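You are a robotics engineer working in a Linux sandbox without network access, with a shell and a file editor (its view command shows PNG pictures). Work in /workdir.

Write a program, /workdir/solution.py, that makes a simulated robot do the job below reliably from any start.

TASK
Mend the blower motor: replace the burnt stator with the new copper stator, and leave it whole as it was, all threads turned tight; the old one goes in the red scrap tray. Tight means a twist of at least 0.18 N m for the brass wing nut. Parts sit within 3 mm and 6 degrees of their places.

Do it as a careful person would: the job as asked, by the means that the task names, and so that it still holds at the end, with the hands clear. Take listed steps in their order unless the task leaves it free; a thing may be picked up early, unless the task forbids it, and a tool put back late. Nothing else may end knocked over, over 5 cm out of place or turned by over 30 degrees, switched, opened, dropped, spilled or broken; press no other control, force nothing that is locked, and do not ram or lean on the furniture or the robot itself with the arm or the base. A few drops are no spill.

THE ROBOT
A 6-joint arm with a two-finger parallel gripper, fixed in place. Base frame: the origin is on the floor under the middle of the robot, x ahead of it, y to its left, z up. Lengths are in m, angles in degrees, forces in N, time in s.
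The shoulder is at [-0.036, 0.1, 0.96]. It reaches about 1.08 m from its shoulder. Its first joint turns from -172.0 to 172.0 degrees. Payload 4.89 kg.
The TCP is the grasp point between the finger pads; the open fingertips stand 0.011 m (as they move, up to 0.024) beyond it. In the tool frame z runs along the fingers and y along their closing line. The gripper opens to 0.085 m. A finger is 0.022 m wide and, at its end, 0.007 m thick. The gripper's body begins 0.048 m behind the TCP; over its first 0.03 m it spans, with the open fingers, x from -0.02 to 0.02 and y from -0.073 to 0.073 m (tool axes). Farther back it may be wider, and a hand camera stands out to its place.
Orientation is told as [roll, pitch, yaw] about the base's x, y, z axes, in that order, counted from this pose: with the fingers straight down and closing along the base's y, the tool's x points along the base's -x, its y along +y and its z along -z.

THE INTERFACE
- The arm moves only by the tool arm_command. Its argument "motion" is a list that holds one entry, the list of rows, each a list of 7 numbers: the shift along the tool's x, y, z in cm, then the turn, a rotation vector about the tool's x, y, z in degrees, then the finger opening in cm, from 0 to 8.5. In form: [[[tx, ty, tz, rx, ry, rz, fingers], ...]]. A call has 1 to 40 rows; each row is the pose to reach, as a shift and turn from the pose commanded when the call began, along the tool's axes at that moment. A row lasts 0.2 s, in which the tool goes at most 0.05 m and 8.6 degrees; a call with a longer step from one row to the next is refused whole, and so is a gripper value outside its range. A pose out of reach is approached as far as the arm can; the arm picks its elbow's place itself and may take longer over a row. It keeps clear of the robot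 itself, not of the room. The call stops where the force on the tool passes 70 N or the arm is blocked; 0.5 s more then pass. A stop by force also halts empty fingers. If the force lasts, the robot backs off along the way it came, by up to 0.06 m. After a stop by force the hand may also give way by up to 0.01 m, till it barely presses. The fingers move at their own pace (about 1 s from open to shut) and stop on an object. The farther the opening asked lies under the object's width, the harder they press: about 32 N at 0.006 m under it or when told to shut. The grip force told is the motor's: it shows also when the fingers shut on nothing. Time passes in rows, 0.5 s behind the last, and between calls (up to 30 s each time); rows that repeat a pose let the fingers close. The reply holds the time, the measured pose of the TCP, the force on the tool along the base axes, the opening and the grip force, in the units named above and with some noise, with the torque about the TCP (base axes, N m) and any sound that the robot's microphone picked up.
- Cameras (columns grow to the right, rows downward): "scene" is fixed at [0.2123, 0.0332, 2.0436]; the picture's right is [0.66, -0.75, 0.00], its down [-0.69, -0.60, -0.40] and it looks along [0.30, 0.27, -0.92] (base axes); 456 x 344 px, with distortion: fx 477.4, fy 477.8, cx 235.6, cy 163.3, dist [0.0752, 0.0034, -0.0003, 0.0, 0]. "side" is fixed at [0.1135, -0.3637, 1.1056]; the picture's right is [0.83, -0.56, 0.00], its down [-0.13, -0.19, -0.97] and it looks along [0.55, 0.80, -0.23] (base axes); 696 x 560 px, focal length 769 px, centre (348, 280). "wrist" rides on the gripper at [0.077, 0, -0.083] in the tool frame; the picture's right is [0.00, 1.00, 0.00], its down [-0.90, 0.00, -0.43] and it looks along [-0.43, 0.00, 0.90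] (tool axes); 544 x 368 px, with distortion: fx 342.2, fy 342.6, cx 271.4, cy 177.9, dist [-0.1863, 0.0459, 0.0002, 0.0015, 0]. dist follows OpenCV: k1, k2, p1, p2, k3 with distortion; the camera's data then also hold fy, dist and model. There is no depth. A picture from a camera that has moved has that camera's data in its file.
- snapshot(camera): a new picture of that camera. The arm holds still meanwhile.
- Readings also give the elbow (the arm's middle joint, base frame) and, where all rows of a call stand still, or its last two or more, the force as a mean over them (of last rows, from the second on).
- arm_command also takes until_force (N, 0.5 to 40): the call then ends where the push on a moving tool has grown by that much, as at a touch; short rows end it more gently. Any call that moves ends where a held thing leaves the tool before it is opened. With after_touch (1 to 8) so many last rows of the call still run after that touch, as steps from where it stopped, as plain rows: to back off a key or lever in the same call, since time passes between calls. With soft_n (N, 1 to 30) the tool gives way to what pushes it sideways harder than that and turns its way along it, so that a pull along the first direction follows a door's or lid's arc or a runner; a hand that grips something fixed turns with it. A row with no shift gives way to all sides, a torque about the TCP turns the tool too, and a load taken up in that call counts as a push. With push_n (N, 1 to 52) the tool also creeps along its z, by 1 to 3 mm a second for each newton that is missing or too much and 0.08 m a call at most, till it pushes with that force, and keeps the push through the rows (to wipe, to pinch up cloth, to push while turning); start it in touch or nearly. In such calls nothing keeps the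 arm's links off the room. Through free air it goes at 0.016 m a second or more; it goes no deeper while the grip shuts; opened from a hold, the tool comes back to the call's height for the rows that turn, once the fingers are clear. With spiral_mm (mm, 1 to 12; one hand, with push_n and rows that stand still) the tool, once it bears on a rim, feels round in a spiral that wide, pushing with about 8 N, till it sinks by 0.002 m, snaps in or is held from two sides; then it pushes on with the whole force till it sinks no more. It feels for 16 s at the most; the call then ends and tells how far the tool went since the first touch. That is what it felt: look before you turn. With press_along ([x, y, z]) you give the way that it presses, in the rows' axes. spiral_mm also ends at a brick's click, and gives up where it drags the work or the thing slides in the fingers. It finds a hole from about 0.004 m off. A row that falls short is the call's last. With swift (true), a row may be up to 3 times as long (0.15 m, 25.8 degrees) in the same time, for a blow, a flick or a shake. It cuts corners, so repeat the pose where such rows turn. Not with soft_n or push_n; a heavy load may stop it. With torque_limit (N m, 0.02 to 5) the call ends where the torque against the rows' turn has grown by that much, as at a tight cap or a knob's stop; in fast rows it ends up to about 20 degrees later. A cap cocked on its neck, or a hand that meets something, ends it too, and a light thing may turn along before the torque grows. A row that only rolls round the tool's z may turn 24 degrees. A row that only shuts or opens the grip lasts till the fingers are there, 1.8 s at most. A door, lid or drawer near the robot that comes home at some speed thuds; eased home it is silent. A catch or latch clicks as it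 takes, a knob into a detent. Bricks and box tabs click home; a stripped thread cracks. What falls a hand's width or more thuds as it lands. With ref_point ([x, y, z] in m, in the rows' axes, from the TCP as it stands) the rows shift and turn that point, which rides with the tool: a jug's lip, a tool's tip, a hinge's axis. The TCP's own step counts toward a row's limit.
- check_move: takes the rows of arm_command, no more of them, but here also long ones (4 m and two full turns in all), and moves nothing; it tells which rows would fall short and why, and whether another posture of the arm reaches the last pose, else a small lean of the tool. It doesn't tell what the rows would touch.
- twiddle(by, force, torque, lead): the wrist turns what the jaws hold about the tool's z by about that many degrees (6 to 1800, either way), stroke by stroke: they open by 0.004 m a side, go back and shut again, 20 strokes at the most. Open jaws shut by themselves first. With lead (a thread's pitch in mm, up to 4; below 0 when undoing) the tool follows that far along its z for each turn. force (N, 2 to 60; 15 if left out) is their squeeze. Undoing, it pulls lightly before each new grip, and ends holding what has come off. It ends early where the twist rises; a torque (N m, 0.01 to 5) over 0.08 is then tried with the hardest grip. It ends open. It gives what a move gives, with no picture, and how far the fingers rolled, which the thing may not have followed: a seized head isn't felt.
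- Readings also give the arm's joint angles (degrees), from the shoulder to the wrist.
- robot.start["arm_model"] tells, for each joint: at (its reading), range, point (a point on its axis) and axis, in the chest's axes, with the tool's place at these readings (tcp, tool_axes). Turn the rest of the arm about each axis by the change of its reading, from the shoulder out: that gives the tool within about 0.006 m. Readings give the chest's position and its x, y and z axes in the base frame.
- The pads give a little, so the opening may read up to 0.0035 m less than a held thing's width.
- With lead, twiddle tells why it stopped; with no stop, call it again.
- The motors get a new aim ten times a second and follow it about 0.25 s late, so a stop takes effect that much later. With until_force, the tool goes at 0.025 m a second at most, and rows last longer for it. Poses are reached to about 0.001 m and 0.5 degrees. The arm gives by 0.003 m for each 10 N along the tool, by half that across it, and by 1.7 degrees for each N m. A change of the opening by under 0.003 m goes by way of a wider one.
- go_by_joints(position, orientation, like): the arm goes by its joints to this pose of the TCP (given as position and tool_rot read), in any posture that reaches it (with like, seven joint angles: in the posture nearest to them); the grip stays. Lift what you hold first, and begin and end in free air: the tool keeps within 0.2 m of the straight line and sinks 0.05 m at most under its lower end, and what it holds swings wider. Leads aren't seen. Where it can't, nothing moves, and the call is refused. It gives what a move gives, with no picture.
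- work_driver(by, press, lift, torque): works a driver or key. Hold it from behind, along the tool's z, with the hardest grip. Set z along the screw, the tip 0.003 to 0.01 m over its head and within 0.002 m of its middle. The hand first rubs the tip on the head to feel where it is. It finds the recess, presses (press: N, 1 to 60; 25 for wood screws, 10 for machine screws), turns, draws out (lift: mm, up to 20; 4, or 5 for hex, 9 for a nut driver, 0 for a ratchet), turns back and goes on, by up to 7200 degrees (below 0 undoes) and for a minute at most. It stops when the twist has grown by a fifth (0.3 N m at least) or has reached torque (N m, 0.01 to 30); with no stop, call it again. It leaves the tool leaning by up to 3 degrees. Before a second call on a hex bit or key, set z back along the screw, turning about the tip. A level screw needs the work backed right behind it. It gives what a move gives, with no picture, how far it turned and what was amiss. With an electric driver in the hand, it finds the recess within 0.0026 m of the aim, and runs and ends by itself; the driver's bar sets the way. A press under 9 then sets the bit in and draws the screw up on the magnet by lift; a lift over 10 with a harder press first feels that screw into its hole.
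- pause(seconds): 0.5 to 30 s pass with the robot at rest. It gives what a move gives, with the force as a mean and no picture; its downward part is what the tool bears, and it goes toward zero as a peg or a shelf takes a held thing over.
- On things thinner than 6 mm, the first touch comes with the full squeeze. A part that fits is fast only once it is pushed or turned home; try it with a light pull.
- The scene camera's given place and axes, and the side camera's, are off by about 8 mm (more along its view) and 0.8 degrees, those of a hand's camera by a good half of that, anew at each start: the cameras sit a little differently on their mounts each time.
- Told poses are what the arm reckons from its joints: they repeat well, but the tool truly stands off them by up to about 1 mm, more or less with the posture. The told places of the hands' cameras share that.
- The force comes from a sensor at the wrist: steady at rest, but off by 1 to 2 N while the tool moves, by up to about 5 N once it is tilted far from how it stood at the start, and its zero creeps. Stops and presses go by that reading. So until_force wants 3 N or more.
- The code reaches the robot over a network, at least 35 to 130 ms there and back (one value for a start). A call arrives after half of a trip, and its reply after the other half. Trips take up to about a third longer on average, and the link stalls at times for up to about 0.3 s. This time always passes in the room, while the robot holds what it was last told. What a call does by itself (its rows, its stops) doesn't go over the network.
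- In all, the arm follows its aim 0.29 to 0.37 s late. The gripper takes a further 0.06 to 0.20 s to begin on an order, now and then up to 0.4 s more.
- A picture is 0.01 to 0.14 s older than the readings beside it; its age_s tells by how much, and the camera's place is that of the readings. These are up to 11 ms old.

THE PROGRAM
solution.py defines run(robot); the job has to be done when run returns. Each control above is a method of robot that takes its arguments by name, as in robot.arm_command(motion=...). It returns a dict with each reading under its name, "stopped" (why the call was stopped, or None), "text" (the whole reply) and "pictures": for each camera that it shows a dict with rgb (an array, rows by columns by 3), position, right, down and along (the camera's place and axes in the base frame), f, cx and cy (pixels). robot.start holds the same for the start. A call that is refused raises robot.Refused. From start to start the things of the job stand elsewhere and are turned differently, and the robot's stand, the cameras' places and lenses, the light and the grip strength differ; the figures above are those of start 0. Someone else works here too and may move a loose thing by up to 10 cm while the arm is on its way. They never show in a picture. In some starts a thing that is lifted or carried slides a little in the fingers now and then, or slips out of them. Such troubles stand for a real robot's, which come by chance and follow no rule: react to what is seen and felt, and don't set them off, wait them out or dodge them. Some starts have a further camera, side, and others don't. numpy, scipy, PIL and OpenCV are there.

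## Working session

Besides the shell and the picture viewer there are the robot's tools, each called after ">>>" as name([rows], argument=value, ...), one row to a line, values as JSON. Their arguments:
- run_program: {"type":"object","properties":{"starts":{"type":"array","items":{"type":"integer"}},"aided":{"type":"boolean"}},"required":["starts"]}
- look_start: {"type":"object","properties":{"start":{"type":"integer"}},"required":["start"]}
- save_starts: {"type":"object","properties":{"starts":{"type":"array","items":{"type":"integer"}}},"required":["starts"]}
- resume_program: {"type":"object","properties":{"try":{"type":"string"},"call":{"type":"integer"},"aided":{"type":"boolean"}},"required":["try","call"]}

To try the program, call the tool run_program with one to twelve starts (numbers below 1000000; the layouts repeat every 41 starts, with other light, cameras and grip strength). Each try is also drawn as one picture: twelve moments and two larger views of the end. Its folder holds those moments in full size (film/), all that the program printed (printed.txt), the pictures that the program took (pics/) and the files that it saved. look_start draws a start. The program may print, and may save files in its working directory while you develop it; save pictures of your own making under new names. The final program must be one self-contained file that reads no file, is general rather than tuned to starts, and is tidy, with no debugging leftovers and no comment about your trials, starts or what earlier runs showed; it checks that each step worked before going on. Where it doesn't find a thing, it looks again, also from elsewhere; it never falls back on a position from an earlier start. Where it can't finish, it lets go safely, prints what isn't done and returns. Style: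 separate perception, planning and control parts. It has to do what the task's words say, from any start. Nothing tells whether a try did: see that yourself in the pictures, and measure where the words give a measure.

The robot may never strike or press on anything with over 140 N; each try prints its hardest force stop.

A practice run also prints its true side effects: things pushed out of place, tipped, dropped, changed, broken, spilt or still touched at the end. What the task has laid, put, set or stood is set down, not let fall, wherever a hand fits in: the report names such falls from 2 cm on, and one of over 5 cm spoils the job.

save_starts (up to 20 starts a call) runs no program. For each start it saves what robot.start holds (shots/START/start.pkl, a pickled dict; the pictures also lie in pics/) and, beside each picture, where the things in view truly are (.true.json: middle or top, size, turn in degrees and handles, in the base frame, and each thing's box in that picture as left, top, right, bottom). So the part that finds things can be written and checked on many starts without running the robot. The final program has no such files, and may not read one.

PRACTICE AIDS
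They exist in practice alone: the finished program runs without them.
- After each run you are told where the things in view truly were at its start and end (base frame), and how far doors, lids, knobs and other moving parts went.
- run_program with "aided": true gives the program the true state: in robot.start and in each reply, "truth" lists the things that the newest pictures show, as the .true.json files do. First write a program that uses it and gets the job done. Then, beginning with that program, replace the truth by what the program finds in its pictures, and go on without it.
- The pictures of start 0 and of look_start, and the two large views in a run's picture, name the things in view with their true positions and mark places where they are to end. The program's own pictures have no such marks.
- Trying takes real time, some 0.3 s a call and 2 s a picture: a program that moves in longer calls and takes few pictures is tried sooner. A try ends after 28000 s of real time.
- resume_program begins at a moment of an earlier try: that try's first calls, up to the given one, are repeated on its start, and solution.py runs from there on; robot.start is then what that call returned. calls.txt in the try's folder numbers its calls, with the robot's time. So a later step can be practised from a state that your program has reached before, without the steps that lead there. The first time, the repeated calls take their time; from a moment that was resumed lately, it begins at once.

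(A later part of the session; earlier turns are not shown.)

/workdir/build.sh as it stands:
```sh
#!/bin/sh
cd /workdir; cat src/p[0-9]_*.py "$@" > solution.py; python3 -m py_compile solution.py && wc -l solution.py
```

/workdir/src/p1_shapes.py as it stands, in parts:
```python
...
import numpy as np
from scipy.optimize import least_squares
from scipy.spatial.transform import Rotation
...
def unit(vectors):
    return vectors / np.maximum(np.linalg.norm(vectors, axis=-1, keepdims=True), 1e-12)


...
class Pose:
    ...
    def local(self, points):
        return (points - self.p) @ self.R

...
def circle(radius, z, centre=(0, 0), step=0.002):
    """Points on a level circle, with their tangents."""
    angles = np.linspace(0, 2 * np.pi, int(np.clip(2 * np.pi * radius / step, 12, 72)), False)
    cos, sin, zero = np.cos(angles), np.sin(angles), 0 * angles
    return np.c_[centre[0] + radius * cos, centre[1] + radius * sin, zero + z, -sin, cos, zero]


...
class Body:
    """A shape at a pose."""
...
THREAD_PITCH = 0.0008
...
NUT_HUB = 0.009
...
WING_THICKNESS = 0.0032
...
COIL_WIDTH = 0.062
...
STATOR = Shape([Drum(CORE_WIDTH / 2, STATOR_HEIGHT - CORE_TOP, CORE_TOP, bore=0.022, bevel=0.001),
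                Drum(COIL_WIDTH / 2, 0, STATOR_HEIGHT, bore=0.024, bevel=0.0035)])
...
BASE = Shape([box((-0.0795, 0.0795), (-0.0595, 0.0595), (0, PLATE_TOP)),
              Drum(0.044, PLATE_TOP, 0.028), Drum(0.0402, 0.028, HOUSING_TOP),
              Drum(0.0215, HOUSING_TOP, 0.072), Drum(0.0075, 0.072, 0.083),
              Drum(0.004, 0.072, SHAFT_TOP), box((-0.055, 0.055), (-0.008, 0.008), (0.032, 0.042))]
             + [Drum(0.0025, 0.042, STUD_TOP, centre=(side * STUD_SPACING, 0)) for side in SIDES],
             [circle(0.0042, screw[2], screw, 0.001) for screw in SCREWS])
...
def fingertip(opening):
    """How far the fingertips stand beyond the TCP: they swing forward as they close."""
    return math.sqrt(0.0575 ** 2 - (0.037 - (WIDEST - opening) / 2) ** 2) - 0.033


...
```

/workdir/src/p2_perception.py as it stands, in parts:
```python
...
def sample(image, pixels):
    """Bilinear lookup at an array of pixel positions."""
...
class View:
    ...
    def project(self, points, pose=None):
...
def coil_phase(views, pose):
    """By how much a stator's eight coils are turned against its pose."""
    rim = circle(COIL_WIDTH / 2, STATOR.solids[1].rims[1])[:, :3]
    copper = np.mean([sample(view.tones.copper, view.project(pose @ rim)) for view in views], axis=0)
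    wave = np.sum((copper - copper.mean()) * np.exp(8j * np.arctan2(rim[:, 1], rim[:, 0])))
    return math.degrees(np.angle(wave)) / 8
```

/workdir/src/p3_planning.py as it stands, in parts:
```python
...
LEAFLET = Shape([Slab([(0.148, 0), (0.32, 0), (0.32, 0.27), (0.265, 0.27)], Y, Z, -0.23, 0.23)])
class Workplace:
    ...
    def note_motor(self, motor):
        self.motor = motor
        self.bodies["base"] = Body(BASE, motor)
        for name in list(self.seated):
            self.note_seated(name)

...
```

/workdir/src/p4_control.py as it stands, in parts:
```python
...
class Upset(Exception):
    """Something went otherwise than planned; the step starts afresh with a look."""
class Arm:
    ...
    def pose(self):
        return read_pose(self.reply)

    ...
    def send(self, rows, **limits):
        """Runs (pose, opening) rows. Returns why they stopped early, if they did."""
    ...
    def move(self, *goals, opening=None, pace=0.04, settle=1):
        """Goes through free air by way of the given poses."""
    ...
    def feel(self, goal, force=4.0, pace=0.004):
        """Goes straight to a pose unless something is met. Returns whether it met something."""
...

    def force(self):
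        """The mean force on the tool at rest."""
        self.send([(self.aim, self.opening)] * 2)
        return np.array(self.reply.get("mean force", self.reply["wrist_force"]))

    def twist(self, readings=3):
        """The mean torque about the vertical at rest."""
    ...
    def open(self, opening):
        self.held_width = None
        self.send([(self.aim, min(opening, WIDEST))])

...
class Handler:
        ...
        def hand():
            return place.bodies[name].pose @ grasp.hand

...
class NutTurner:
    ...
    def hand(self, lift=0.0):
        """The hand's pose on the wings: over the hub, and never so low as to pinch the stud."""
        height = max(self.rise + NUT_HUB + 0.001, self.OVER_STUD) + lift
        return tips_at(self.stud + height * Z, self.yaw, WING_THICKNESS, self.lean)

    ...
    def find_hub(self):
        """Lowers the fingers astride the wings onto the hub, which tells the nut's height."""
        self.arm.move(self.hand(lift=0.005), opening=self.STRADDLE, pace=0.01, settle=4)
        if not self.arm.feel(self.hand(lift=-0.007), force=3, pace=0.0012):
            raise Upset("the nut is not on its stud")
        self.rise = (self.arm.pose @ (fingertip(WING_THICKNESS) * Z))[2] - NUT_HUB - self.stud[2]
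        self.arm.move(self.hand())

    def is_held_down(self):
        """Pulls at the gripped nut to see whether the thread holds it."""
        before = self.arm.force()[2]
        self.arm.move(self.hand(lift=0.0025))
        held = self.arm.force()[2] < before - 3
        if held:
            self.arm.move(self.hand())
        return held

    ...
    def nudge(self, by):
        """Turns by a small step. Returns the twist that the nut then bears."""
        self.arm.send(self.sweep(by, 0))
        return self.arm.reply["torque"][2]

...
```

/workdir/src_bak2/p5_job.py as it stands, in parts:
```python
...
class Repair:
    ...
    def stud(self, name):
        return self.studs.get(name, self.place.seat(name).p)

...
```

```bash
cd /workdir && cp -r src src_bak3 && python3 - <<'E'
import re
def sub(f,a,b):
    s=open(f).read(); assert s.count(a)==1,(f,a,s.count(a)); open(f,'w').write(s.replace(a,b))
sub('src/p3_planning.py','''        self.motor = motor
        self.bodies["base"] = Body(BASE, motor)
''','''        self.motor = motor
        self.grid[..., 2] = self.level
        self.bodies.update(base=Body(BASE, motor), leaflet=Body(LEAFLET, motor))
''')
sub('src/p4_control.py','''        self.arm.move(self.hand(lift=0.005), opening=self.STRADDLE, pace=0.01, settle=4)
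        if not self.arm.feel(self.hand(lift=-0.007), force=3, pace=0.0012):
            raise Upset("the nut is not on its stud")
        self.rise = (self.arm.pose @ (fingertip(WING_THICKNESS) * Z))[2] - NUT_HUB - self.stud[2]
        self.arm.move(self.hand())
''','''        self.arm.move(self.hand(lift=0.011), opening=self.STRADDLE, pace=0.01, settle=4)
        if not self.arm.feel(self.hand(lift=-0.014), force=3, pace=0.0012):
            raise Upset("the nut is not on its stud")
        self.rise = (self.arm.pose @ (fingertip(WING_THICKNESS) * Z))[2] - NUT_HUB - self.stud[2]
''')
sub('src/p4_control.py','''        before = self.arm.force()[2]
        self.arm.move(self.hand(lift=0.0025))
        held = self.arm.force()[2] < before - 3
        if held:
''','''        before = self.arm.pose.p[2]
        self.arm.feel(self.hand(lift=0.0055), force=8, pace=0.002)
        held = self.arm.pose.p[2] < before + 0.0025
        if held:
''')
sub('src/p4_control.py','''    def force(self):
        """The mean force on the tool at rest."""
        self.send([(self.aim, self.opening)] * 2)
        return np.array(self.reply.get("mean force", self.reply["wrist_force"]))

''','')
sub('src/p2_perception.py','''    rim = circle(COIL_WIDTH / 2, STATOR.solids[1].rims[1])[:, :3]
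    copper = np.mean([sample(view.tones.copper, view.project(pose @ rim)) for view in views], axis=0)
    wave = np.sum((copper - copper.mean()) * np.exp(8j * np.arctan2(rim[:, 1], rim[:, 0])))
    return math.degrees(np.angle(wave)) / 8
''','''    rim, wave = circle(0.0298, 0.0355)[:, :3], 0
    for view in views:
        copper = sample(view.tones.copper, view.project(pose @ rim))
        ripple = copper - uniform_filter1d(copper, len(rim) // 8, mode="wrap")
        far_side = np.maximum(0, -rim[:, :2] @ unit(pose.local(view.pose.p)[:2]))
        wave += np.sum(far_side * ripple * np.exp(8j * np.arctan2(rim[:, 1], rim[:, 0])))
    return math.degrees(np.angle(wave)) / 8
''')
sub('src/p1_shapes.py','from scipy.optimize','from scipy.ndimage import uniform_filter1d\nfrom scipy.optimize')
E
timeout 500 python3 t21.py | head -12
```

```text
24
4.47 copper far r0.0300 z0.035 ph -0.1 amp 0.056
4.39 red far r0.0290 z0.037 ph 0.3 amp 0.042
4.07 red far r0.0280 z0.038 ph 0.3 amp 0.036
4.02 copper far r0.0295 z0.036 ph 0.2 amp 0.061
4.00 red far r0.0295 z0.037 ph 0.0 amp 0.033
3.90 red far r0.0300 z0.036 ph 0.1 amp 0.044
3.58 red far r0.0295 z0.036 ph 0.3 amp 0.048
3.53 copper far r0.0290 z0.036 ph -0.2 amp 0.048
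3.47 copper all r0.0295 z0.036 ph 0.1 amp 0.094
3.45 red far r0.0305 z0.036 ph -0.1 amp 0.031
3.42 red far r0.0305 z0.035 ph 0.2 amp 0.049/workdir/t21.py:27: RuntimeWarning: invalid value encountered in scalar divide
  res.append((abs(m)/np.sqrt(np.mean(abs(H-m)**2)),feat,side,r,z,np.degrees(np.angle(m))/8,abs(m)))
```

```bash
cd /workdir && cat > ed.py <<'E'
def sub(f,a,b):
    f='/workdir/src/'+f if not f.startswith('/') else f
    import glob; f=glob.glob(f+'*')[0]
    s=open(f).read(); assert s.count(a)==1,(f,a,s.count(a)); open(f,'w').write(s.replace(a,b))
E
python3 - <<'E'
from ed import sub
sub('p4','''        if not self.arm.feel(self.hand(lift=-0.014), force=3, pace=0.0012):
            raise Upset("the nut is not on its stud")
        self.rise = (self.arm.pose @ (fingertip(WING_THICKNESS) * Z))[2] - NUT_HUB - self.stud[2]
''','''        touched = self.arm.feel(self.hand(lift=-0.012), force=3, pace=0.0012)
        self.rise = (self.arm.pose @ (fingertip(WING_THICKNESS) * Z))[2] - NUT_HUB - self.stud[2]
        if not touched or self.rise < 0.001 - NUT_HUB:
            raise Upset("the nut is not on its stud")
        self.arm.move(self.hand())
''')
sub('p4','''        while self.rise > 0.0004 + 1e-6:
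            stroke = min(180.0, (self.rise - 0.0004) / THREAD_PITCH * 360)
''','''        while self.rise > self.NEARLY_SEATED + 1e-6:
            stroke = min(180.0, (self.rise - self.NEARLY_SEATED) / THREAD_PITCH * 360)
''')
sub('p4','''    TIGHT = 0.32
''','''    NEARLY_SEATED = 0.0002
    TIGHT = 0.32
''')
sub('p4','''self.nudge(-2.5 if twist < 0.13 else -1.5) - zero''','''self.nudge(-1.5) - zero''')
E
./build.sh dbg.py
```

```text
2026 solution.py
```

>>> run_program(starts=[16,20,3,4,6,7,9,11,14,21,26,29], aided=true)

```text
start 16: the program ran to its end; ended at 1019 s after 550 calls; force stops 0; side effects: none; picture: runs/025_start16/film.png
truly, at the start (base frame, m): new copper stator middle [0.71, -0.386, 0.754], turned -44.0 degrees; motor rotor middle [0.644, -0.318, 0.818], turned -135.0 degrees; motor end shield middle [0.644, -0.318, 0.821], turned -135.0 degrees; brass wing nut middle [0.677, -0.285, 0.837], turned -135.0 degrees; brass wing nut middle [0.61, -0.351, 0.837], turned -135.0 degrees; burnt stator middle [0.644, -0.318, 0.797], turned -135.0 degrees; motor scrap top [0.458, -0.409, 0.739], turned 103.0 degrees
truly, at the end (base frame, m): new copper stator middle [0.644, -0.318, 0.797], turned -1.0 degrees; motor rotor middle [0.644, -0.318, 0.818], turned -135.0 degrees; motor end shield middle [0.644, -0.318, 0.821], turned -135.0 degrees; brass wing nut middle [0.677, -0.285, 0.837], turned -11.0 degrees; brass wing nut middle [0.61, -0.351, 0.837], turned 149.0 degrees; burnt stator middle [0.459, -0.412, 0.758], turned 178.0 degrees; motor scrap top [0.458, -0.409, 0.739], turned 103.0 degrees; blower motor leaflet middle [0.804, -0.514, 0.868], turned -135.0 degrees; rotor block middle [0.82, -0.261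, 0.747], turned -135.0 degrees; red scrap tray middle [0.458, -0.409, 0.749], turned 103.0 degrees
fit the new stator: the new stator is not where it was; starting the step again
Done: the new stator is in, both nuts are tight and the old stator is in the tray.
calls 550 t 1019.4 cpu 24

start 20: the program ran to its end; ended at 216 s after 90 calls; force stops 0; side effects: none; picture: runs/025_start20/film.png
truly, at the start (base frame, m): new copper stator middle [0.646, 0.405, 0.754], turned -151.0 degrees; motor rotor middle [0.78, 0.48, 0.818], turned -90.0 degrees; motor end shield middle [0.78, 0.48, 0.821], turned -90.0 degrees; brass wing nut middle [0.78, 0.527, 0.837], turned -90.0 degrees; brass wing nut middle [0.78, 0.433, 0.837], turned -90.0 degrees; burnt stator middle [0.78, 0.48, 0.797], turned -90.0 degrees; motor scrap top [0.805, 0.295, 0.739], turned 26.0 degrees
truly, at the end (base frame, m): new copper stator middle [0.646, 0.405, 0.754], turned -151.0 degrees; motor rotor middle [0.78, 0.48, 0.818], turned -90.0 degrees; motor end shield middle [0.78, 0.48, 0.821], turned -90.0 degrees; brass wing nut middle [0.78, 0.527, 0.837], turned -90.0 degrees; brass wing nut middle [0.78, 0.433, 0.837], turned -90.0 degrees; burnt stator middle [0.78, 0.48, 0.797], turned -90.0 degrees; motor scrap top [0.805, 0.295, 0.739], turned 26.0 degrees; red scrap tray middle [0.805, 0.295, 0.749], turned 26.0 degrees; blower motor leaflet middle [1.018, 0.501, 0.868], turned -91.0 degrees; rotor block middle [0.865, 0.645, 0.747], turned -90.0 degrees
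take the right nut off: the nut is not on its stud; starting the step again
take the right nut off: the nut is not on its stud; starting the step again
take the right nut off: the nut is not on its stud; starting the step again
take the right nut off: the nut is not on its stud; starting the step again
take the right nut off: the nut is not on its stud; starting the step again
take the right nut off: the nut is not on its stud; starting the step again
take the right nut off: the nut is not on its stud; starting the step again
take the right nut off: the nut is not on its stud; starting the step again
Stopping, as the same step goes wrong again and again. Not done: take the right nut off; take the left nut off; take the end shield off; put the old stator in the tray; fit the new stator; fit the end shield; screw the right nut on; screw the left nut on; tighten the nuts; check the finished work.
calls 90 t 216.1 cpu 15

start 3: the program ran to its end; ended at 977 s after 547 calls; force stops 0; side effects: none; picture: runs/025_start3/film.png
truly, at the start (base frame, m): new copper stator middle [0.771, 0.366, 0.754], turned -65.0 degrees; motor rotor middle [0.73, 0.48, 0.818], turned -90.0 degrees; motor end shield middle [0.73, 0.48, 0.821], turned -90.0 degrees; brass wing nut middle [0.73, 0.527, 0.837], turned -90.0 degrees; brass wing nut middle [0.73, 0.433, 0.837], turned -90.0 degrees; burnt stator middle [0.73, 0.48, 0.797], turned -90.0 degrees; motor scrap top [0.695, 0.205, 0.739], turned -117.0 degrees
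truly, at the end (base frame, m): new copper stator middle [0.73, 0.48, 0.797], turned 0.0 degrees; motor rotor middle [0.73, 0.48, 0.818], turned -90.0 degrees; motor end shield middle [0.73, 0.48, 0.821], turned -90.0 degrees; brass wing nut middle [0.73, 0.527, 0.837], turned 41.0 degrees; brass wing nut middle [0.73, 0.433, 0.837], turned -146.0 degrees; burnt stator middle [0.699, 0.204, 0.758], turned -119.0 degrees; motor scrap top [0.695, 0.205, 0.739], turned -117.0 degrees; blower motor leaflet middle [0.969, 0.557, 0.868], turned -90.0 degrees; rotor block middle [0.815, 0.645, 0.747], turned -90.0 degrees; red scrap tray middle [0.695, 0.205, 0.749], turned -117.0 degrees
Done: the new stator is in, both nuts are tight and the old stator is in the tray.
calls 547 t 977.1 cpu 24

start 4: the program ran to its end; ended at 1011 s after 538 calls; force stops 0; side effects: none; picture: runs/025_start4/film.png
truly, at the start (base frame, m): new copper stator middle [0.743, 0.347, 0.754], turned -145.0 degrees; motor rotor middle [0.68, 0.48, 0.818], turned -90.0 degrees; motor end shield middle [0.68, 0.48, 0.821], turned -90.0 degrees; brass wing nut middle [0.68, 0.527, 0.837], turned -90.0 degrees; brass wing nut middle [0.68, 0.433, 0.837], turned -90.0 degrees; burnt stator middle [0.68, 0.48, 0.797], turned -90.0 degrees; motor scrap top [0.623, 0.196, 0.739], turned -88.0 degrees; red scrap tray middle [0.623, 0.196, 0.749], turned -88.0 degrees
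truly, at the end (base frame, m): new copper stator middle [0.68, 0.48, 0.797], turned -133.0 degrees; motor rotor middle [0.68, 0.48, 0.818], turned -90.0 degrees; motor end shield middle [0.68, 0.48, 0.821], turned -90.0 degrees; brass wing nut middle [0.68, 0.527, 0.837], turned -128.0 degrees; brass wing nut middle [0.68, 0.433, 0.837], turned -139.0 degrees; burnt stator middle [0.626, 0.197, 0.758], turned -116.0 degrees; motor scrap top [0.623, 0.196, 0.739], turned -88.0 degrees; blower motor leaflet middle [0.936, 0.55, 0.868], turned -88.0 degrees; rotor block middle [0.765, 0.645, 0.747], turned -90.0 degrees; red scrap tray middle [0.623, 0.196, 0.749], turned -88.0 degrees
take the end shield off: the part slipped out of the fingers; starting the step again
Done: the new stator is in, both nuts are tight and the old stator is in the tray.
calls 538 t 1011.0 cpu 34

start 6: the program ran to its end; ended at 514 s after 236 calls; force stops 0; side effects: none; picture: runs/025_start6/film.png
truly, at the start (base frame, m): new copper stator middle [0.846, 0.337, 0.754], turned -174.0 degrees; motor rotor middle [0.78, 0.48, 0.818], turned -90.0 degrees; motor end shield middle [0.78, 0.48, 0.821], turned -90.0 degrees; brass wing nut middle [0.78, 0.527, 0.837], turned -90.0 degrees; brass wing nut middle [0.78, 0.433, 0.837], turned -90.0 degrees; burnt stator middle [0.78, 0.48, 0.797], turned -90.0 degrees; motor scrap top [0.699, 0.224, 0.739], turned -74.0 degrees; green lead middle [0.68, -0.015, 0.738]; red lead middle [0.679, -0.155, 0.738]; green plug middle [0.777, 0.011, 0.741], turned -90.0 degrees; green plug middle [0.777, -0.041, 0.741], turned -90.0 degrees; red plug middle [0.777, -0.129, 0.741], turned -90.0 degrees; red scrap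 tray middle [0.699, 0.224, 0.749], turned -74.0 degrees; red plug middle [0.777, -0.181, 0.741], turned -90.0 degrees
truly, at the end (base frame, m): new copper stator middle [0.846, 0.337, 0.754], turned -174.0 degrees; motor rotor middle [0.78, 0.48, 0.818], turned -90.0 degrees; motor end shield middle [0.78, 0.48, 0.821], turned -90.0 degrees; brass wing nut middle [0.762, 0.578, 0.743], turned -109.0 degrees; brass wing nut middle [0.661, 0.434, 0.743], turned 90.0 degrees; burnt stator middle [0.78, 0.48, 0.797], turned -90.0 degrees; motor scrap top [0.699, 0.224, 0.739], turned -74.0 degrees; blower motor leaflet middle [1.032, 0.467, 0.868], turned -88.0 degrees; red scrap tray middle [0.699, 0.224, 0.749], turned -74.0 degrees; rotor block middle [0.865, 0.645, 0.747], turned -90.0 degrees
take the left nut off: the part slipped out of the fingers; starting the step again
take the end shield off: the fingers missed the end shield; starting the step again
take the end shield off: the fingers missed the end shield; starting the step again
take the end shield off: the fingers missed the end shield; starting the step again
take the end shield off: the fingers missed the end shield; starting the step again
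take the end shield off: the fingers missed the end shield; starting the step again
take the end shield off: the fingers missed the end shield; starting the step again
take the end shield off: the fingers missed the end shield; starting the step again
take the end shield off: the fingers missed the end shield; starting the step again
Stopping, as the same step goes wrong again and again. Not done: take the end shield off; put the old stator in the tray; fit the new stator; fit the end shield; screw the right nut on; screw the left nut on; tighten the nuts; check the finished work.
calls 236 t 513.7 cpu 38

start 7: the program ran to its end; ended at 1035 s after 546 calls; force stops 0; side effects: none; picture: runs/025_start7/film.png
truly, at the start (base frame, m): new copper stator middle [0.902, -0.04, 0.754], turned 106.0 degrees; motor rotor middle [0.83, 0.08, 0.818], turned -90.0 degrees; motor end shield middle [0.83, 0.08, 0.821], turned -90.0 degrees; brass wing nut middle [0.83, 0.127, 0.837], turned -90.0 degrees; brass wing nut middle [0.83, 0.033, 0.837], turned -90.0 degrees; burnt stator middle [0.83, 0.08, 0.797], turned -90.0 degrees; motor scrap top [0.751, -0.181, 0.739], turned -79.0 degrees; red scrap tray middle [0.751, -0.181, 0.749], turned -79.0 degrees
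truly, at the end (base frame, m): new copper stator middle [0.83, 0.08, 0.797], turned 90.0 degrees; motor rotor middle [0.83, 0.08, 0.818], turned -90.0 degrees; motor end shield middle [0.83, 0.08, 0.821], turned -90.0 degrees; brass wing nut middle [0.83, 0.127, 0.837], turned 14.0 degrees; brass wing nut middle [0.83, 0.033, 0.837], turned -176.0 degrees; burnt stator middle [0.753, -0.183, 0.758], turned -80.0 degrees; motor scrap top [0.751, -0.181, 0.739], turned -79.0 degrees; blower motor leaflet middle [1.085, 0.047, 0.868], turned -91.0 degrees; rotor block middle [0.915, 0.245, 0.747], turned -90.0 degrees; red scrap tray middle [0.751, -0.181, 0.749], turned -79.0 degrees
Done: the new stator is in, both nuts are tight and the old stator is in the tray.
calls 546 t 1034.7 cpu 23

start 9: the program ran to its end; ended at 1118 s after 575 calls; force stops 0; side effects: none; picture: runs/025_start9/film.png
truly, at the start (base frame, m): new copper stator middle [0.776, 0.473, 0.754], turned -109.0 degrees; motor rotor middle [0.68, 0.48, 0.818], turned -90.0 degrees; motor end shield middle [0.68, 0.48, 0.821], turned -90.0 degrees; brass wing nut middle [0.68, 0.527, 0.837], turned -90.0 degrees; brass wing nut middle [0.68, 0.433, 0.837], turned -90.0 degrees; burnt stator middle [0.68, 0.48, 0.797], turned -90.0 degrees; motor scrap top [0.609, 0.188, 0.739], turned -84.0 degrees; green lead middle [0.58, -0.015, 0.738]; red lead middle [0.579, -0.155, 0.738]; green plug middle [0.677, -0.041, 0.741], turned -90.0 degrees; red plug middle [0.677, -0.129, 0.741], turned -90.0 degrees; green plug middle [0.677, 0.011, 0.741], turned -90.0 degrees; red plug middle [0.677, -0.181, 0.741], turned -90.0 degrees; red scrap tray middle [0.609, 0.188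, 0.749], turned -84.0 degrees
truly, at the end (base frame, m): new copper stator middle [0.68, 0.48, 0.797], turned -92.0 degrees; motor rotor middle [0.68, 0.48, 0.818], turned -90.0 degrees; motor end shield middle [0.68, 0.48, 0.821], turned -90.0 degrees; brass wing nut middle [0.68, 0.527, 0.837], turned -123.0 degrees; brass wing nut middle [0.68, 0.433, 0.837], turned -142.0 degrees; burnt stator middle [0.61, 0.19, 0.758], turned -99.0 degrees; motor scrap top [0.609, 0.188, 0.739], turned -84.0 degrees; rotor block middle [0.765, 0.645, 0.747], turned -90.0 degrees; blower motor leaflet middle [0.94, 0.405, 0.868], turned -88.0 degrees; red scrap tray middle [0.609, 0.188, 0.749], turned -84.0 degrees
put the old stator in the tray: the part slipped out of the fingers; starting the step again
fit the new stator: the part slipped out of the fingers; starting the step again
fit the end shield: the end shield is not where it was; starting the step again
Done: the new stator is in, both nuts are tight and the old stator is in the tray.
calls 575 t 1117.7 cpu 36

start 11: the program ran to its end; ended at 1067 s after 544 calls; force stops 0; side effects: none; picture: runs/025_start11/film.png
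truly, at the start (base frame, m): new copper stator middle [0.761, 0.523, 0.754], turned -158.0 degrees; motor rotor middle [0.68, 0.63, 0.818], turned -90.0 degrees; motor end shield middle [0.68, 0.63, 0.821], turned -90.0 degrees; brass wing nut middle [0.68, 0.677, 0.837], turned -90.0 degrees; brass wing nut middle [0.68, 0.583, 0.837], turned -90.0 degrees; burnt stator middle [0.68, 0.63, 0.797], turned -90.0 degrees; motor scrap top [0.739, 0.346, 0.739], turned 176.0 degrees
truly, at the end (base frame, m): new copper stator middle [0.68, 0.629, 0.797], turned -133.0 degrees; motor rotor middle [0.68, 0.63, 0.818], turned -90.0 degrees; motor end shield middle [0.68, 0.629, 0.821], turned -90.0 degrees; brass wing nut middle [0.68, 0.677, 0.837], turned 58.0 degrees; brass wing nut middle [0.68, 0.583, 0.837], turned 51.0 degrees; burnt stator middle [0.742, 0.346, 0.758], turned -108.0 degrees; motor scrap top [0.739, 0.346, 0.739], turned 176.0 degrees; blower motor leaflet middle [0.94, 0.597, 0.868], turned -89.0 degrees; rotor block middle [0.765, 0.795, 0.747], turned -90.0 degrees; red scrap tray middle [0.739, 0.346, 0.749], turned 176.0 degrees
Done: the new stator is in, both nuts are tight and the old stator is in the tray.
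calls 544 t 1066.6 cpu 22

start 14: the program ran to its end; ended at 1029 s after 544 calls; force stops 0; side effects: none; picture: runs/025_start14/film.png
truly, at the start (base frame, m): new copper stator middle [0.657, 0.438, 0.754], turned -54.0 degrees; motor rotor middle [0.73, 0.58, 0.818], turned -90.0 degrees; motor end shield middle [0.73, 0.58, 0.821], turned -90.0 degrees; brass wing nut middle [0.73, 0.627, 0.837], turned -90.0 degrees; brass wing nut middle [0.73, 0.533, 0.837], turned -90.0 degrees; burnt stator middle [0.73, 0.58, 0.797], turned -90.0 degrees; motor scrap top [0.738, 0.294, 0.739], turned -84.0 degrees
truly, at the end (base frame, m): new copper stator middle [0.73, 0.58, 0.797], turned -45.0 degrees; motor rotor middle [0.73, 0.58, 0.818], turned -90.0 degrees; motor end shield middle [0.73, 0.58, 0.821], turned -90.0 degrees; brass wing nut middle [0.73, 0.627, 0.837], turned 50.0 degrees; brass wing nut middle [0.73, 0.533, 0.837], turned -136.0 degrees; burnt stator middle [0.74, 0.296, 0.758], turned -113.0 degrees; motor scrap top [0.738, 0.294, 0.739], turned -84.0 degrees; blower motor leaflet middle [0.968, 0.577, 0.868], turned -91.0 degrees; rotor block middle [0.815, 0.745, 0.747], turned -90.0 degrees; red scrap tray middle [0.738, 0.294, 0.749], turned -84.0 degrees
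Done: the new stator is in, both nuts are tight and the old stator is in the tray.
calls 544 t 1029.4 cpu 21

start 21: the program ran to its end; ended at 1134 s after 576 calls; force stops 0; side effects: none; picture: runs/025_start21/film.png
truly, at the start (base frame, m): new copper stator middle [0.748, 0.444, 0.754], turned 122.0 degrees; motor rotor middle [0.73, 0.58, 0.818], turned -90.0 degrees; motor end shield middle [0.73, 0.58, 0.821], turned -90.0 degrees; brass wing nut middle [0.73, 0.627, 0.837], turned -90.0 degrees; brass wing nut middle [0.73, 0.533, 0.837], turned -90.0 degrees; burnt stator middle [0.73, 0.58, 0.797], turned -90.0 degrees; motor scrap top [0.721, 0.289, 0.739], turned -85.0 degrees; green lead middle [0.63, 0.085, 0.738]; green plug middle [0.727, 0.111, 0.741], turned -90.0 degrees; green plug middle [0.727, 0.059, 0.741], turned -90.0 degrees; red lead middle [0.629, -0.055, 0.738]; red plug middle [0.727, -0.029, 0.741], turned -90.0 degrees; red scrap tray middle [0.721, 0.289, 0.749], turned -85.0 degrees; red plug middle [0.727, -0.081, 0.741], turned -90.0 degrees
truly, at the end (base frame, m): new copper stator middle [0.73, 0.58, 0.797], turned 91.0 degrees; motor rotor middle [0.73, 0.58, 0.818], turned -90.0 degrees; motor end shield middle [0.73, 0.58, 0.821], turned -90.0 degrees; brass wing nut middle [0.73, 0.627, 0.837], turned 54.0 degrees; brass wing nut middle [0.73, 0.533, 0.837], turned 46.0 degrees; burnt stator middle [0.724, 0.29, 0.758], turned -100.0 degrees; motor scrap top [0.721, 0.289, 0.739], turned -85.0 degrees; blower motor leaflet middle [0.975, 0.505, 0.868], turned -89.0 degrees; rotor block middle [0.815, 0.745, 0.747], turned -90.0 degrees; red scrap tray middle [0.721, 0.289, 0.749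], turned -85.0 degrees
take the right nut off: the nut is not on its stud; starting the step again
take the right nut off: the nut is not on its stud; starting the step again
fit the new stator: the part slipped out of the fingers; starting the step again
Done: the new stator is in, both nuts are tight and the old stator is in the tray.
calls 576 t 1133.7 cpu 28

start 26: the program ran to its end; ended at 209 s after 90 calls; force stops 0; side effects: none; picture: runs/025_start26/film.png
truly, at the start (base frame, m): new copper stator middle [0.673, 0.455, 0.754], turned 65.0 degrees; motor rotor middle [0.73, 0.58, 0.818], turned -90.0 degrees; motor end shield middle [0.73, 0.58, 0.821], turned -90.0 degrees; brass wing nut middle [0.73, 0.627, 0.837], turned -90.0 degrees; brass wing nut middle [0.73, 0.533, 0.837], turned -90.0 degrees; burnt stator middle [0.73, 0.58, 0.797], turned -90.0 degrees; motor scrap top [0.726, 0.3, 0.739], turned -71.0 degrees
truly, at the end (base frame, m): new copper stator middle [0.673, 0.455, 0.754], turned 65.0 degrees; motor rotor middle [0.73, 0.58, 0.818], turned -90.0 degrees; motor end shield middle [0.73, 0.58, 0.821], turned -90.0 degrees; brass wing nut middle [0.73, 0.627, 0.837], turned -90.0 degrees; brass wing nut middle [0.73, 0.533, 0.837], turned -90.0 degrees; burnt stator middle [0.73, 0.58, 0.797], turned -90.0 degrees; motor scrap top [0.726, 0.3, 0.739], turned -71.0 degrees; blower motor leaflet middle [0.98, 0.522, 0.868], turned -90.0 degrees; rotor block middle [0.815, 0.745, 0.747], turned -90.0 degrees; red scrap tray middle [0.726, 0.3, 0.749], turned -71.0 degrees
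take the right nut off: the nut is not on its stud; starting the step again
take the right nut off: the nut is not on its stud; starting the step again
take the right nut off: the nut is not on its stud; starting the step again
take the right nut off: the nut is not on its stud; starting the step again
take the right nut off: the nut is not on its stud; starting the step again
take the right nut off: the nut is not on its stud; starting the step again
take the right nut off: the nut is not on its stud; starting the step again
take the right nut off: the nut is not on its stud; starting the step again
Stopping, as the same step goes wrong again and again. Not done: take the right nut off; take the left nut off; take the end shield off; put the old stator in the tray; fit the new stator; fit the end shield; screw the right nut on; screw the left nut on; tighten the nuts; check the finished work.
calls 90 t 208.8 cpu 15

start 29: the program ran to its end; ended at 1118 s after 603 calls; force stops 0; side effects: none; picture: runs/025_start29/film.png
truly, at the start (base frame, m): new copper stator middle [0.764, 0.392, 0.754], turned 104.0 degrees; motor rotor middle [0.73, 0.53, 0.818], turned -90.0 degrees; motor end shield middle [0.73, 0.53, 0.821], turned -90.0 degrees; brass wing nut middle [0.73, 0.577, 0.837], turned -90.0 degrees; brass wing nut middle [0.73, 0.483, 0.837], turned -90.0 degrees; burnt stator middle [0.73, 0.53, 0.797], turned -90.0 degrees; motor scrap top [0.731, 0.254, 0.739], turned -87.0 degrees; green lead middle [0.63, 0.035, 0.738]; red scrap tray middle [0.731, 0.254, 0.749], turned -87.0 degrees; green plug middle [0.727, 0.061, 0.741], turned -90.0 degrees
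truly, at the end (base frame, m): new copper stator middle [0.73, 0.53, 0.797], turned 92.0 degrees; motor rotor middle [0.73, 0.53, 0.818], turned -91.0 degrees; motor end shield middle [0.73, 0.53, 0.821], turned -90.0 degrees; brass wing nut middle [0.73, 0.577, 0.837], turned -123.0 degrees; brass wing nut middle [0.73, 0.483, 0.837], turned 37.0 degrees; burnt stator middle [0.733, 0.255, 0.758], turned -115.0 degrees; motor scrap top [0.731, 0.254, 0.739], turned -87.0 degrees; blower motor leaflet middle [0.968, 0.545, 0.868], turned -91.0 degrees; rotor block middle [0.815, 0.695, 0.747], turned -90.0 degrees; red scrap tray middle [0.731, 0.254, 0.749], turned -87.0 degrees
fit the new stator: the part slipped out of the fingers; starting the step again
screw the left nut on: the nut does not go onto its stud; starting the step again
Done: the new stator is in, both nuts are tight and the old stator is in the tray.
calls 603 t 1117.6 cpu 37
```

```bash
cd /workdir; for s in 20 26 21; do echo == $s; sed -n 1,48p runs/025_start$s/log.txt | grep -v snap | tail -n 14 | cut -c1-200; done
```

```text
== 20
UPSET 24 the nut is not on its stud
  25 t47 _p.recover.open 1  0.7794 0.4332 0.8618 | 0.1 0.1 90.0 F 0.23 0.6 0.61 Tz 0.0 w 0.0175 0.1  
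  26 t51 _p.recover.feel 12 until=20 0.7793 0.4333 0.9118 | 0.0 0.1 90.0 F 0.9 0.0 -0.5 Tz -0.02 w 0.0175 0.1  
  27 t55 examine.go.move 16  0.7792 0.4328 0.925 | -0.1 0.0 -13.9 F 0.1 0.1 -0.5 Tz -0.01 w 0.0852 0.1  
  29 t58 examine.go.move 14  0.7798 0.4332 0.9253 | 0.0 0.0 76.0 F 0.8 0.5 -0.1 Tz 0.0 w 0.0852 0.0  
IDENT 30 left nut ov 0.58 ed 0.71 err [-0.3  0.3  8.5] tilt 0/0 dyaw -0.1
  31 t62 reach_nut.go.move 5  0.7798 0.4333 0.9129 | 0.1 0.0 89.9 F 0.2 0.1 0.6 Tz 0.0 w 0.0096 0.1  
  32 t64 reach_nut.find_hub.move 9  0.7796 0.4334 0.8838 | 0.1 0.0 89.8 F 0.44 0.6 0.66 Tz -0.01 w 0.0096 0.0  
  33 t69 reach_nut.find_hub.feel 21 until=3 0.7795 0.4336 0.8619 | 0.1 0.0 89.8 F 1.0 0.3 2.5 Tz 0.01 w 0.0096 0.1  
UPSET 33 the nut is not on its stud
  34 t70 _p.recover.open 1  0.7795 0.4335 0.8608 | 0.1 0.0 89.8 F 0.49 0.54 1.14 Tz 0.01 w 0.0175 0.0  
  35 t73 _p.recover.feel 12 until=20 0.7792 0.4336 0.9109 | 0.0 0.0 89.8 F -0.1 1.1 -0.7 Tz -0.01 w 0.0175 0.0  
  36 t77 examine.go.move 16  0.7794 0.4328 0.9245 | -0.1 0.0 -14.1 F 0.6 1.1 -0.2 Tz -0.01 w 0.0852 0.0  
  38 t81 examine.go.move 14  0.7799 0.4331 0.9248 | 0.0 -0.1 76.2 F 0.3 1.1 0.2 Tz -0.02 w 0.0852 0.2  
== 26
UPSET 24 the nut is not on its stud
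  25 t46 _p.recover.open 1  0.7306 0.5339 0.8686 | 0.1 -0.1 89.9 F -0.04 0.18 0.26 Tz 0.01 w 0.0168 0.0  
  26 t49 _p.recover.feel 12 until=20 0.7305 0.534 0.9187 | 0.0 -0.1 89.9 F 0.2 0.1 -0.3 Tz -0.01 w 0.0168 0.1  
  27 t51 examine.go.move 3  0.7306 0.5327 0.9326 | 0.0 -0.1 83.4 F -0.2 0.0 -0.5 Tz 0.0 w 0.0853 0.1  
  29 t55 examine.go.move 14  0.7298 0.5332 0.932 | 0.0 -0.1 -6.4 F 0.0 0.1 0.1 Tz 0.0 w 0.0853 0.1  
IDENT 30 left nut ov 0.48 ed 0.66 err [ 0.4  0.1 17.1] tilt 0/0 dyaw -0.0
  31 t60 reach_nut.go.move 15  0.7302 0.5338 0.9207 | 0.0 -0.1 89.9 F -0.3 0.1 0.7 Tz 0.01 w 0.0092 0.0  
  32 t63 reach_nut.find_hub.move 9  0.73 0.5337 0.8918 | 0.0 -0.1 89.8 F 0.0 0.12 0.14 Tz 0.02 w 0.0092 0.2  
  33 t68 reach_nut.find_hub.feel 21 until=3 0.73 0.5337 0.8692 | 0.0 -0.1 89.8 F -0.1 0.4 0.2 Tz 0.02 w 0.0092 0.0  
UPSET 33 the nut is not on its stud
  34 t68 _p.recover.open 1  0.7301 0.5335 0.868 | 0.0 -0.1 89.8 F -0.18 0.27 0.24 Tz 0.02 w 0.0173 0.1  
  35 t72 _p.recover.feel 12 until=20 0.7301 0.5337 0.9187 | 0.0 -0.1 89.8 F -0.1 0.5 -0.1 Tz 0.01 w 0.0173 0.1  
  36 t73 examine.go.move 4  0.7305 0.5326 0.9329 | 0.0 -0.1 83.5 F -0.2 0.2 -0.3 Tz 0.0 w 0.0853 0.0  
  38 t77 examine.go.move 14  0.7287 0.5331 0.9327 | 0.0 0.0 -6.5 F 0.1 -0.1 0.4 Tz 0.01 w 0.0853 0.0  
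== 21
UPSET 24 the nut is not on its stud
  25 t50 _p.recover.open 1  0.7296 0.533 0.8603 | 0.2 0.0 89.8 F -0.6 0.23 0.85 Tz 0.01 w 0.0163 0.0  
  26 t54 _p.recover.feel 12 until=20 0.7299 0.5328 0.9107 | 0.2 0.0 89.8 F -0.6 -0.4 -0.9 Tz 0.0 w 0.0163 0.0  
  27 t56 examine.go.move 4  0.7302 0.533 0.9244 | 0.1 -0.1 83.3 F -0.7 -0.1 -0.3 Tz -0.02 w 0.0851 0.0  
  29 t59 examine.go.move 14  0.7299 0.5334 0.9246 | 0.0 -0.1 -6.6 F -0.4 0.4 -0.3 Tz 0.0 w 0.0851 0.0  
IDENT 30 left nut ov 0.56 ed 0.72 err [ 0.1 -0.4  8.5] tilt 0/0 dyaw -0.2
  31 t65 reach_nut.go.move 15  0.7297 0.533 0.9122 | 0.1 -0.1 89.7 F 0.0 -0.4 0.0 Tz 0.01 w 0.0096 0.1  
  32 t67 reach_nut.find_hub.move 9  0.7297 0.5334 0.8843 | 0.1 -0.1 89.6 F -0.85 -0.38 -0.52 Tz 0.01 w 0.0096 0.0  
  33 t72 reach_nut.find_hub.feel 21 until=3 0.7299 0.5335 0.8622 | 0.1 -0.1 89.6 F -1.0 -0.6 2.4 Tz 0.01 w 0.0096 0.1  
UPSET 33 the nut is not on its stud
  34 t74 _p.recover.open 1  0.73 0.5334 0.8601 | 0.1 -0.1 89.6 F -0.69 -0.4 0.5 Tz 0.01 w 0.0178 0.1  
  35 t77 _p.recover.feel 12 until=20 0.7301 0.5331 0.9108 | 0.1 -0.1 89.6 F -0.4 -0.9 -0.2 Tz 0.01 w 0.0178 0.1  
  36 t81 examine.go.move 15  0.7301 0.5331 0.9247 | 0.2 0.0 -6.6 F -0.6 -0.6 -0.4 Tz -0.01 w 0.0851 0.1  
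  38 t84 examine.go.move 14  0.7299 0.5331 0.9248 | 0.3 0.0 83.3 F -0.5 -0.2 -0.7 Tz 0.0 w 0.0851 0.1  
```

```bash
cd /workdir && grep -v '^  ' runs/025_start6/log.txt | cut -c1-170 | head -40; grep -n -A14 'STEP take the end shield' runs/025_start6/log.txt | cut -c1-200
```

```text
STEP find the motor, the tray and the new stator call 0 t 0.0
CAL 6 [-0.3028  0.919  -2.1361] -0.029622988722678656 0 [-0.0047  0.003   0.0077  0.0758 -0.312  -0.6493]
FIND tray ov 0.94 ed 0.42 err [ 3.1  0.9 -2.1] tilt 0/0 dyaw -1.4;
FIND new stator ov 0.48 ed 0.62 err [-0.7  0.4 -2.1] tilt 0/0 dyaw -6.0;
STEP take the right nut off call 15 t 25.2
IDENT 19 left nut ov 0.56 ed 0.67 err [-0.   1.2 -1.7] tilt 0/0 dyaw -0.1
HUB 1.37
CAL 6 [-0.29    0.9388 -0.7675] -0.0251194746750798 0 [-0.0047  0.0037  0.0066  0.1045 -0.3115 -0.6541]
TOOK right nut lean 0 in part 0 w 0.0032/0.0032
STEP take the left nut off call 63 t 157.7
IDENT 67 left nut ov 0.59 ed 0.70 err [-0.4  1.  -0.2] tilt 0/0 dyaw -0.0
HUB -0.10
TOOK left nut lean 0 in part 0 w 0.0032/0.0032
UPSET 104 the part slipped out of the fingers
FIND left nut ov 0.69 ed 0.57 err [-3.4 -1.3  6.4] tilt 0/0 dyaw -2.0; ov 0.29 ed 0.22 err [ 78.1  92.6 -99.3] tilt 0/0 dyaw 62.1;
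IDENT 112 left nut ov 0.65 ed 0.66 err [-0.5  1.  -0.3] tilt 0/0 dyaw -0.4
IDENT 112 left nut ov 0.65 ed 0.66 err [-0.5  0.9 -0.2] tilt 0/0 dyaw -0.3
HUB 5.10
TOOK left nut lean 0 in part 0 w 0.0032/0.0032
STEP take the end shield off call 130 t 338.7
UPSET 135 the fingers missed the end shield
IDENT 141 end shield ov 0.93 ed 0.82 err [ 0.   1.2 -0.8] tilt 0/0 dyaw 0.0
JUDGE 143 end shield ov 0.93 ed 0.75 err [ 0.1  1.4 -0.8] tilt 0/0 dyaw -0.1
JUDGE 146 end shield ov 0.92 ed 0.76 err [ 0.4  1.6 -0.8] tilt 0/0 dyaw -0.1
UPSET 149 the fingers missed the end shield
IDENT 155 end shield ov 0.93 ed 0.82 err [ 0.1  1.3 -1.1] tilt 0/0 dyaw 0.1
JUDGE 157 end shield ov 0.93 ed 0.77 err [ 0.4  1.5 -1.1] tilt 0/0 dyaw -0.1
JUDGE 160 end shield ov 0.93 ed 0.74 err [ 0.2  1.6 -1.1] tilt 0/0 dyaw -0.1
UPSET 163 the fingers missed the end shield
IDENT 169 end shield ov 0.92 ed 0.81 err [-0.1  1.2 -0.8] tilt 0/0 dyaw 0.0
JUDGE 171 end shield ov 0.93 ed 0.75 err [-0.   1.5 -0.8] tilt 0/0 dyaw -0.2
JUDGE 174 end shield ov 0.93 ed 0.75 err [ 0.   1.2 -0.8] tilt 0/0 dyaw -0.0
UPSET 177 the fingers missed the end shield
IDENT 183 end shield ov 0.93 ed 0.83 err [ 0.   1.4 -0.9] tilt 0/0 dyaw 0.0
JUDGE 185 end shield ov 0.93 ed 0.77 err [ 0.2  1.5 -0.9] tilt 0/0 dyaw -0.1
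JUDGE 188 end shield ov 0.92 ed 0.78 err [ 0.1  1.6 -0.9] tilt 0/0 dyaw 0.0
UPSET 191 the fingers missed the end shield
IDENT 197 end shield ov 0.93 ed 0.82 err [ 0.   1.4 -1.5] tilt 0/0 dyaw 0.0
JUDGE 199 end shield ov 0.92 ed 0.76 err [ 0.6  1.6 -1.5] tilt 0/0 dyaw -0.1
JUDGE 202 end shield ov 0.92 ed 0.72 err [ 0.4  2.  -1.5] tilt 0/0 dyaw 0.0
150:STEP take the end shield off call 130 t 338.7
151-  131 t343 pick.go.move 16  0.7826 0.4227 0.8975 | -0.1 1.0 11.4 F -0.1 0.0 -1.7 Tz 0.03 w 0.0449 0.2  
152-  132 t345 pick_anyhow.pick.feel 3 until=4 0.7825 0.4227 0.8922 | -0.1 1.0 11.4 F -0.2 0.2 -1.0 Tz 0.02 w 0.0449 0.0  
153-  133 t346 pick_anyhow.pick.move 2  0.7824 0.4226 0.8923 | -0.1 1.0 11.4 F -0.19 0.12 -1.05 Tz 0.03 w 0.0449 0.0  
154-  134 t347 take.grip.open 1  0.7824 0.4226 0.8923 | -0.1 1.0 11.4 F -0.15 -0.05 -1.07 Tz 0.02 w 0.0127 0.0  
155-  135 t349 pick.take.open 1  0.7824 0.4226 0.8923 | -0.1 1.0 11.4 F -0.14 -0.01 -1.13 Tz 0.01 w 0.0449 0.0  
156-UPSET 135 the fingers missed the end shield
157-  136 t350 _p.recover.open 1  0.7824 0.4226 0.8923 | -0.1 1.0 11.4 F -0.08 0.05 -1.19 Tz 0.03 w 0.0528 0.0  
158-  137 t353 _p.recover.feel 12 until=20 0.7831 0.4236 0.942 | -0.1 1.0 11.4 F -1.1 0.6 -1.8 Tz 0.0 w 0.0528 0.1  
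159-  138 t355 examine.go.move 9  0.7731 0.4048 0.9824 | 0.6 0.7 60.0 F -0.1 0.8 -2.7 Tz 0.01 w 0.0848 0.0  
160-  139 snap wrist locate_if_loose.locate.examine
161-  140 t359 examine.go.move 14  0.7643 0.4343 0.9822 | -0.6 0.7 -29.6 F -0.4 0.6 -1.5 Tz 0.02 w 0.0848 0.1  
162-  141 snap wrist locate_if_loose.locate.examine
163-IDENT 141 end shield ov 0.93 ed 0.82 err [ 0.   1.2 -0.8] tilt 0/0 dyaw 0.0
164-  142 t365 pick.go.move 8  0.7833 0.4231 0.897 | -0.3 1.0 11.4 F -0.5 0.6 -1.0 Tz 0.01 w 0.0449 0.1  
```

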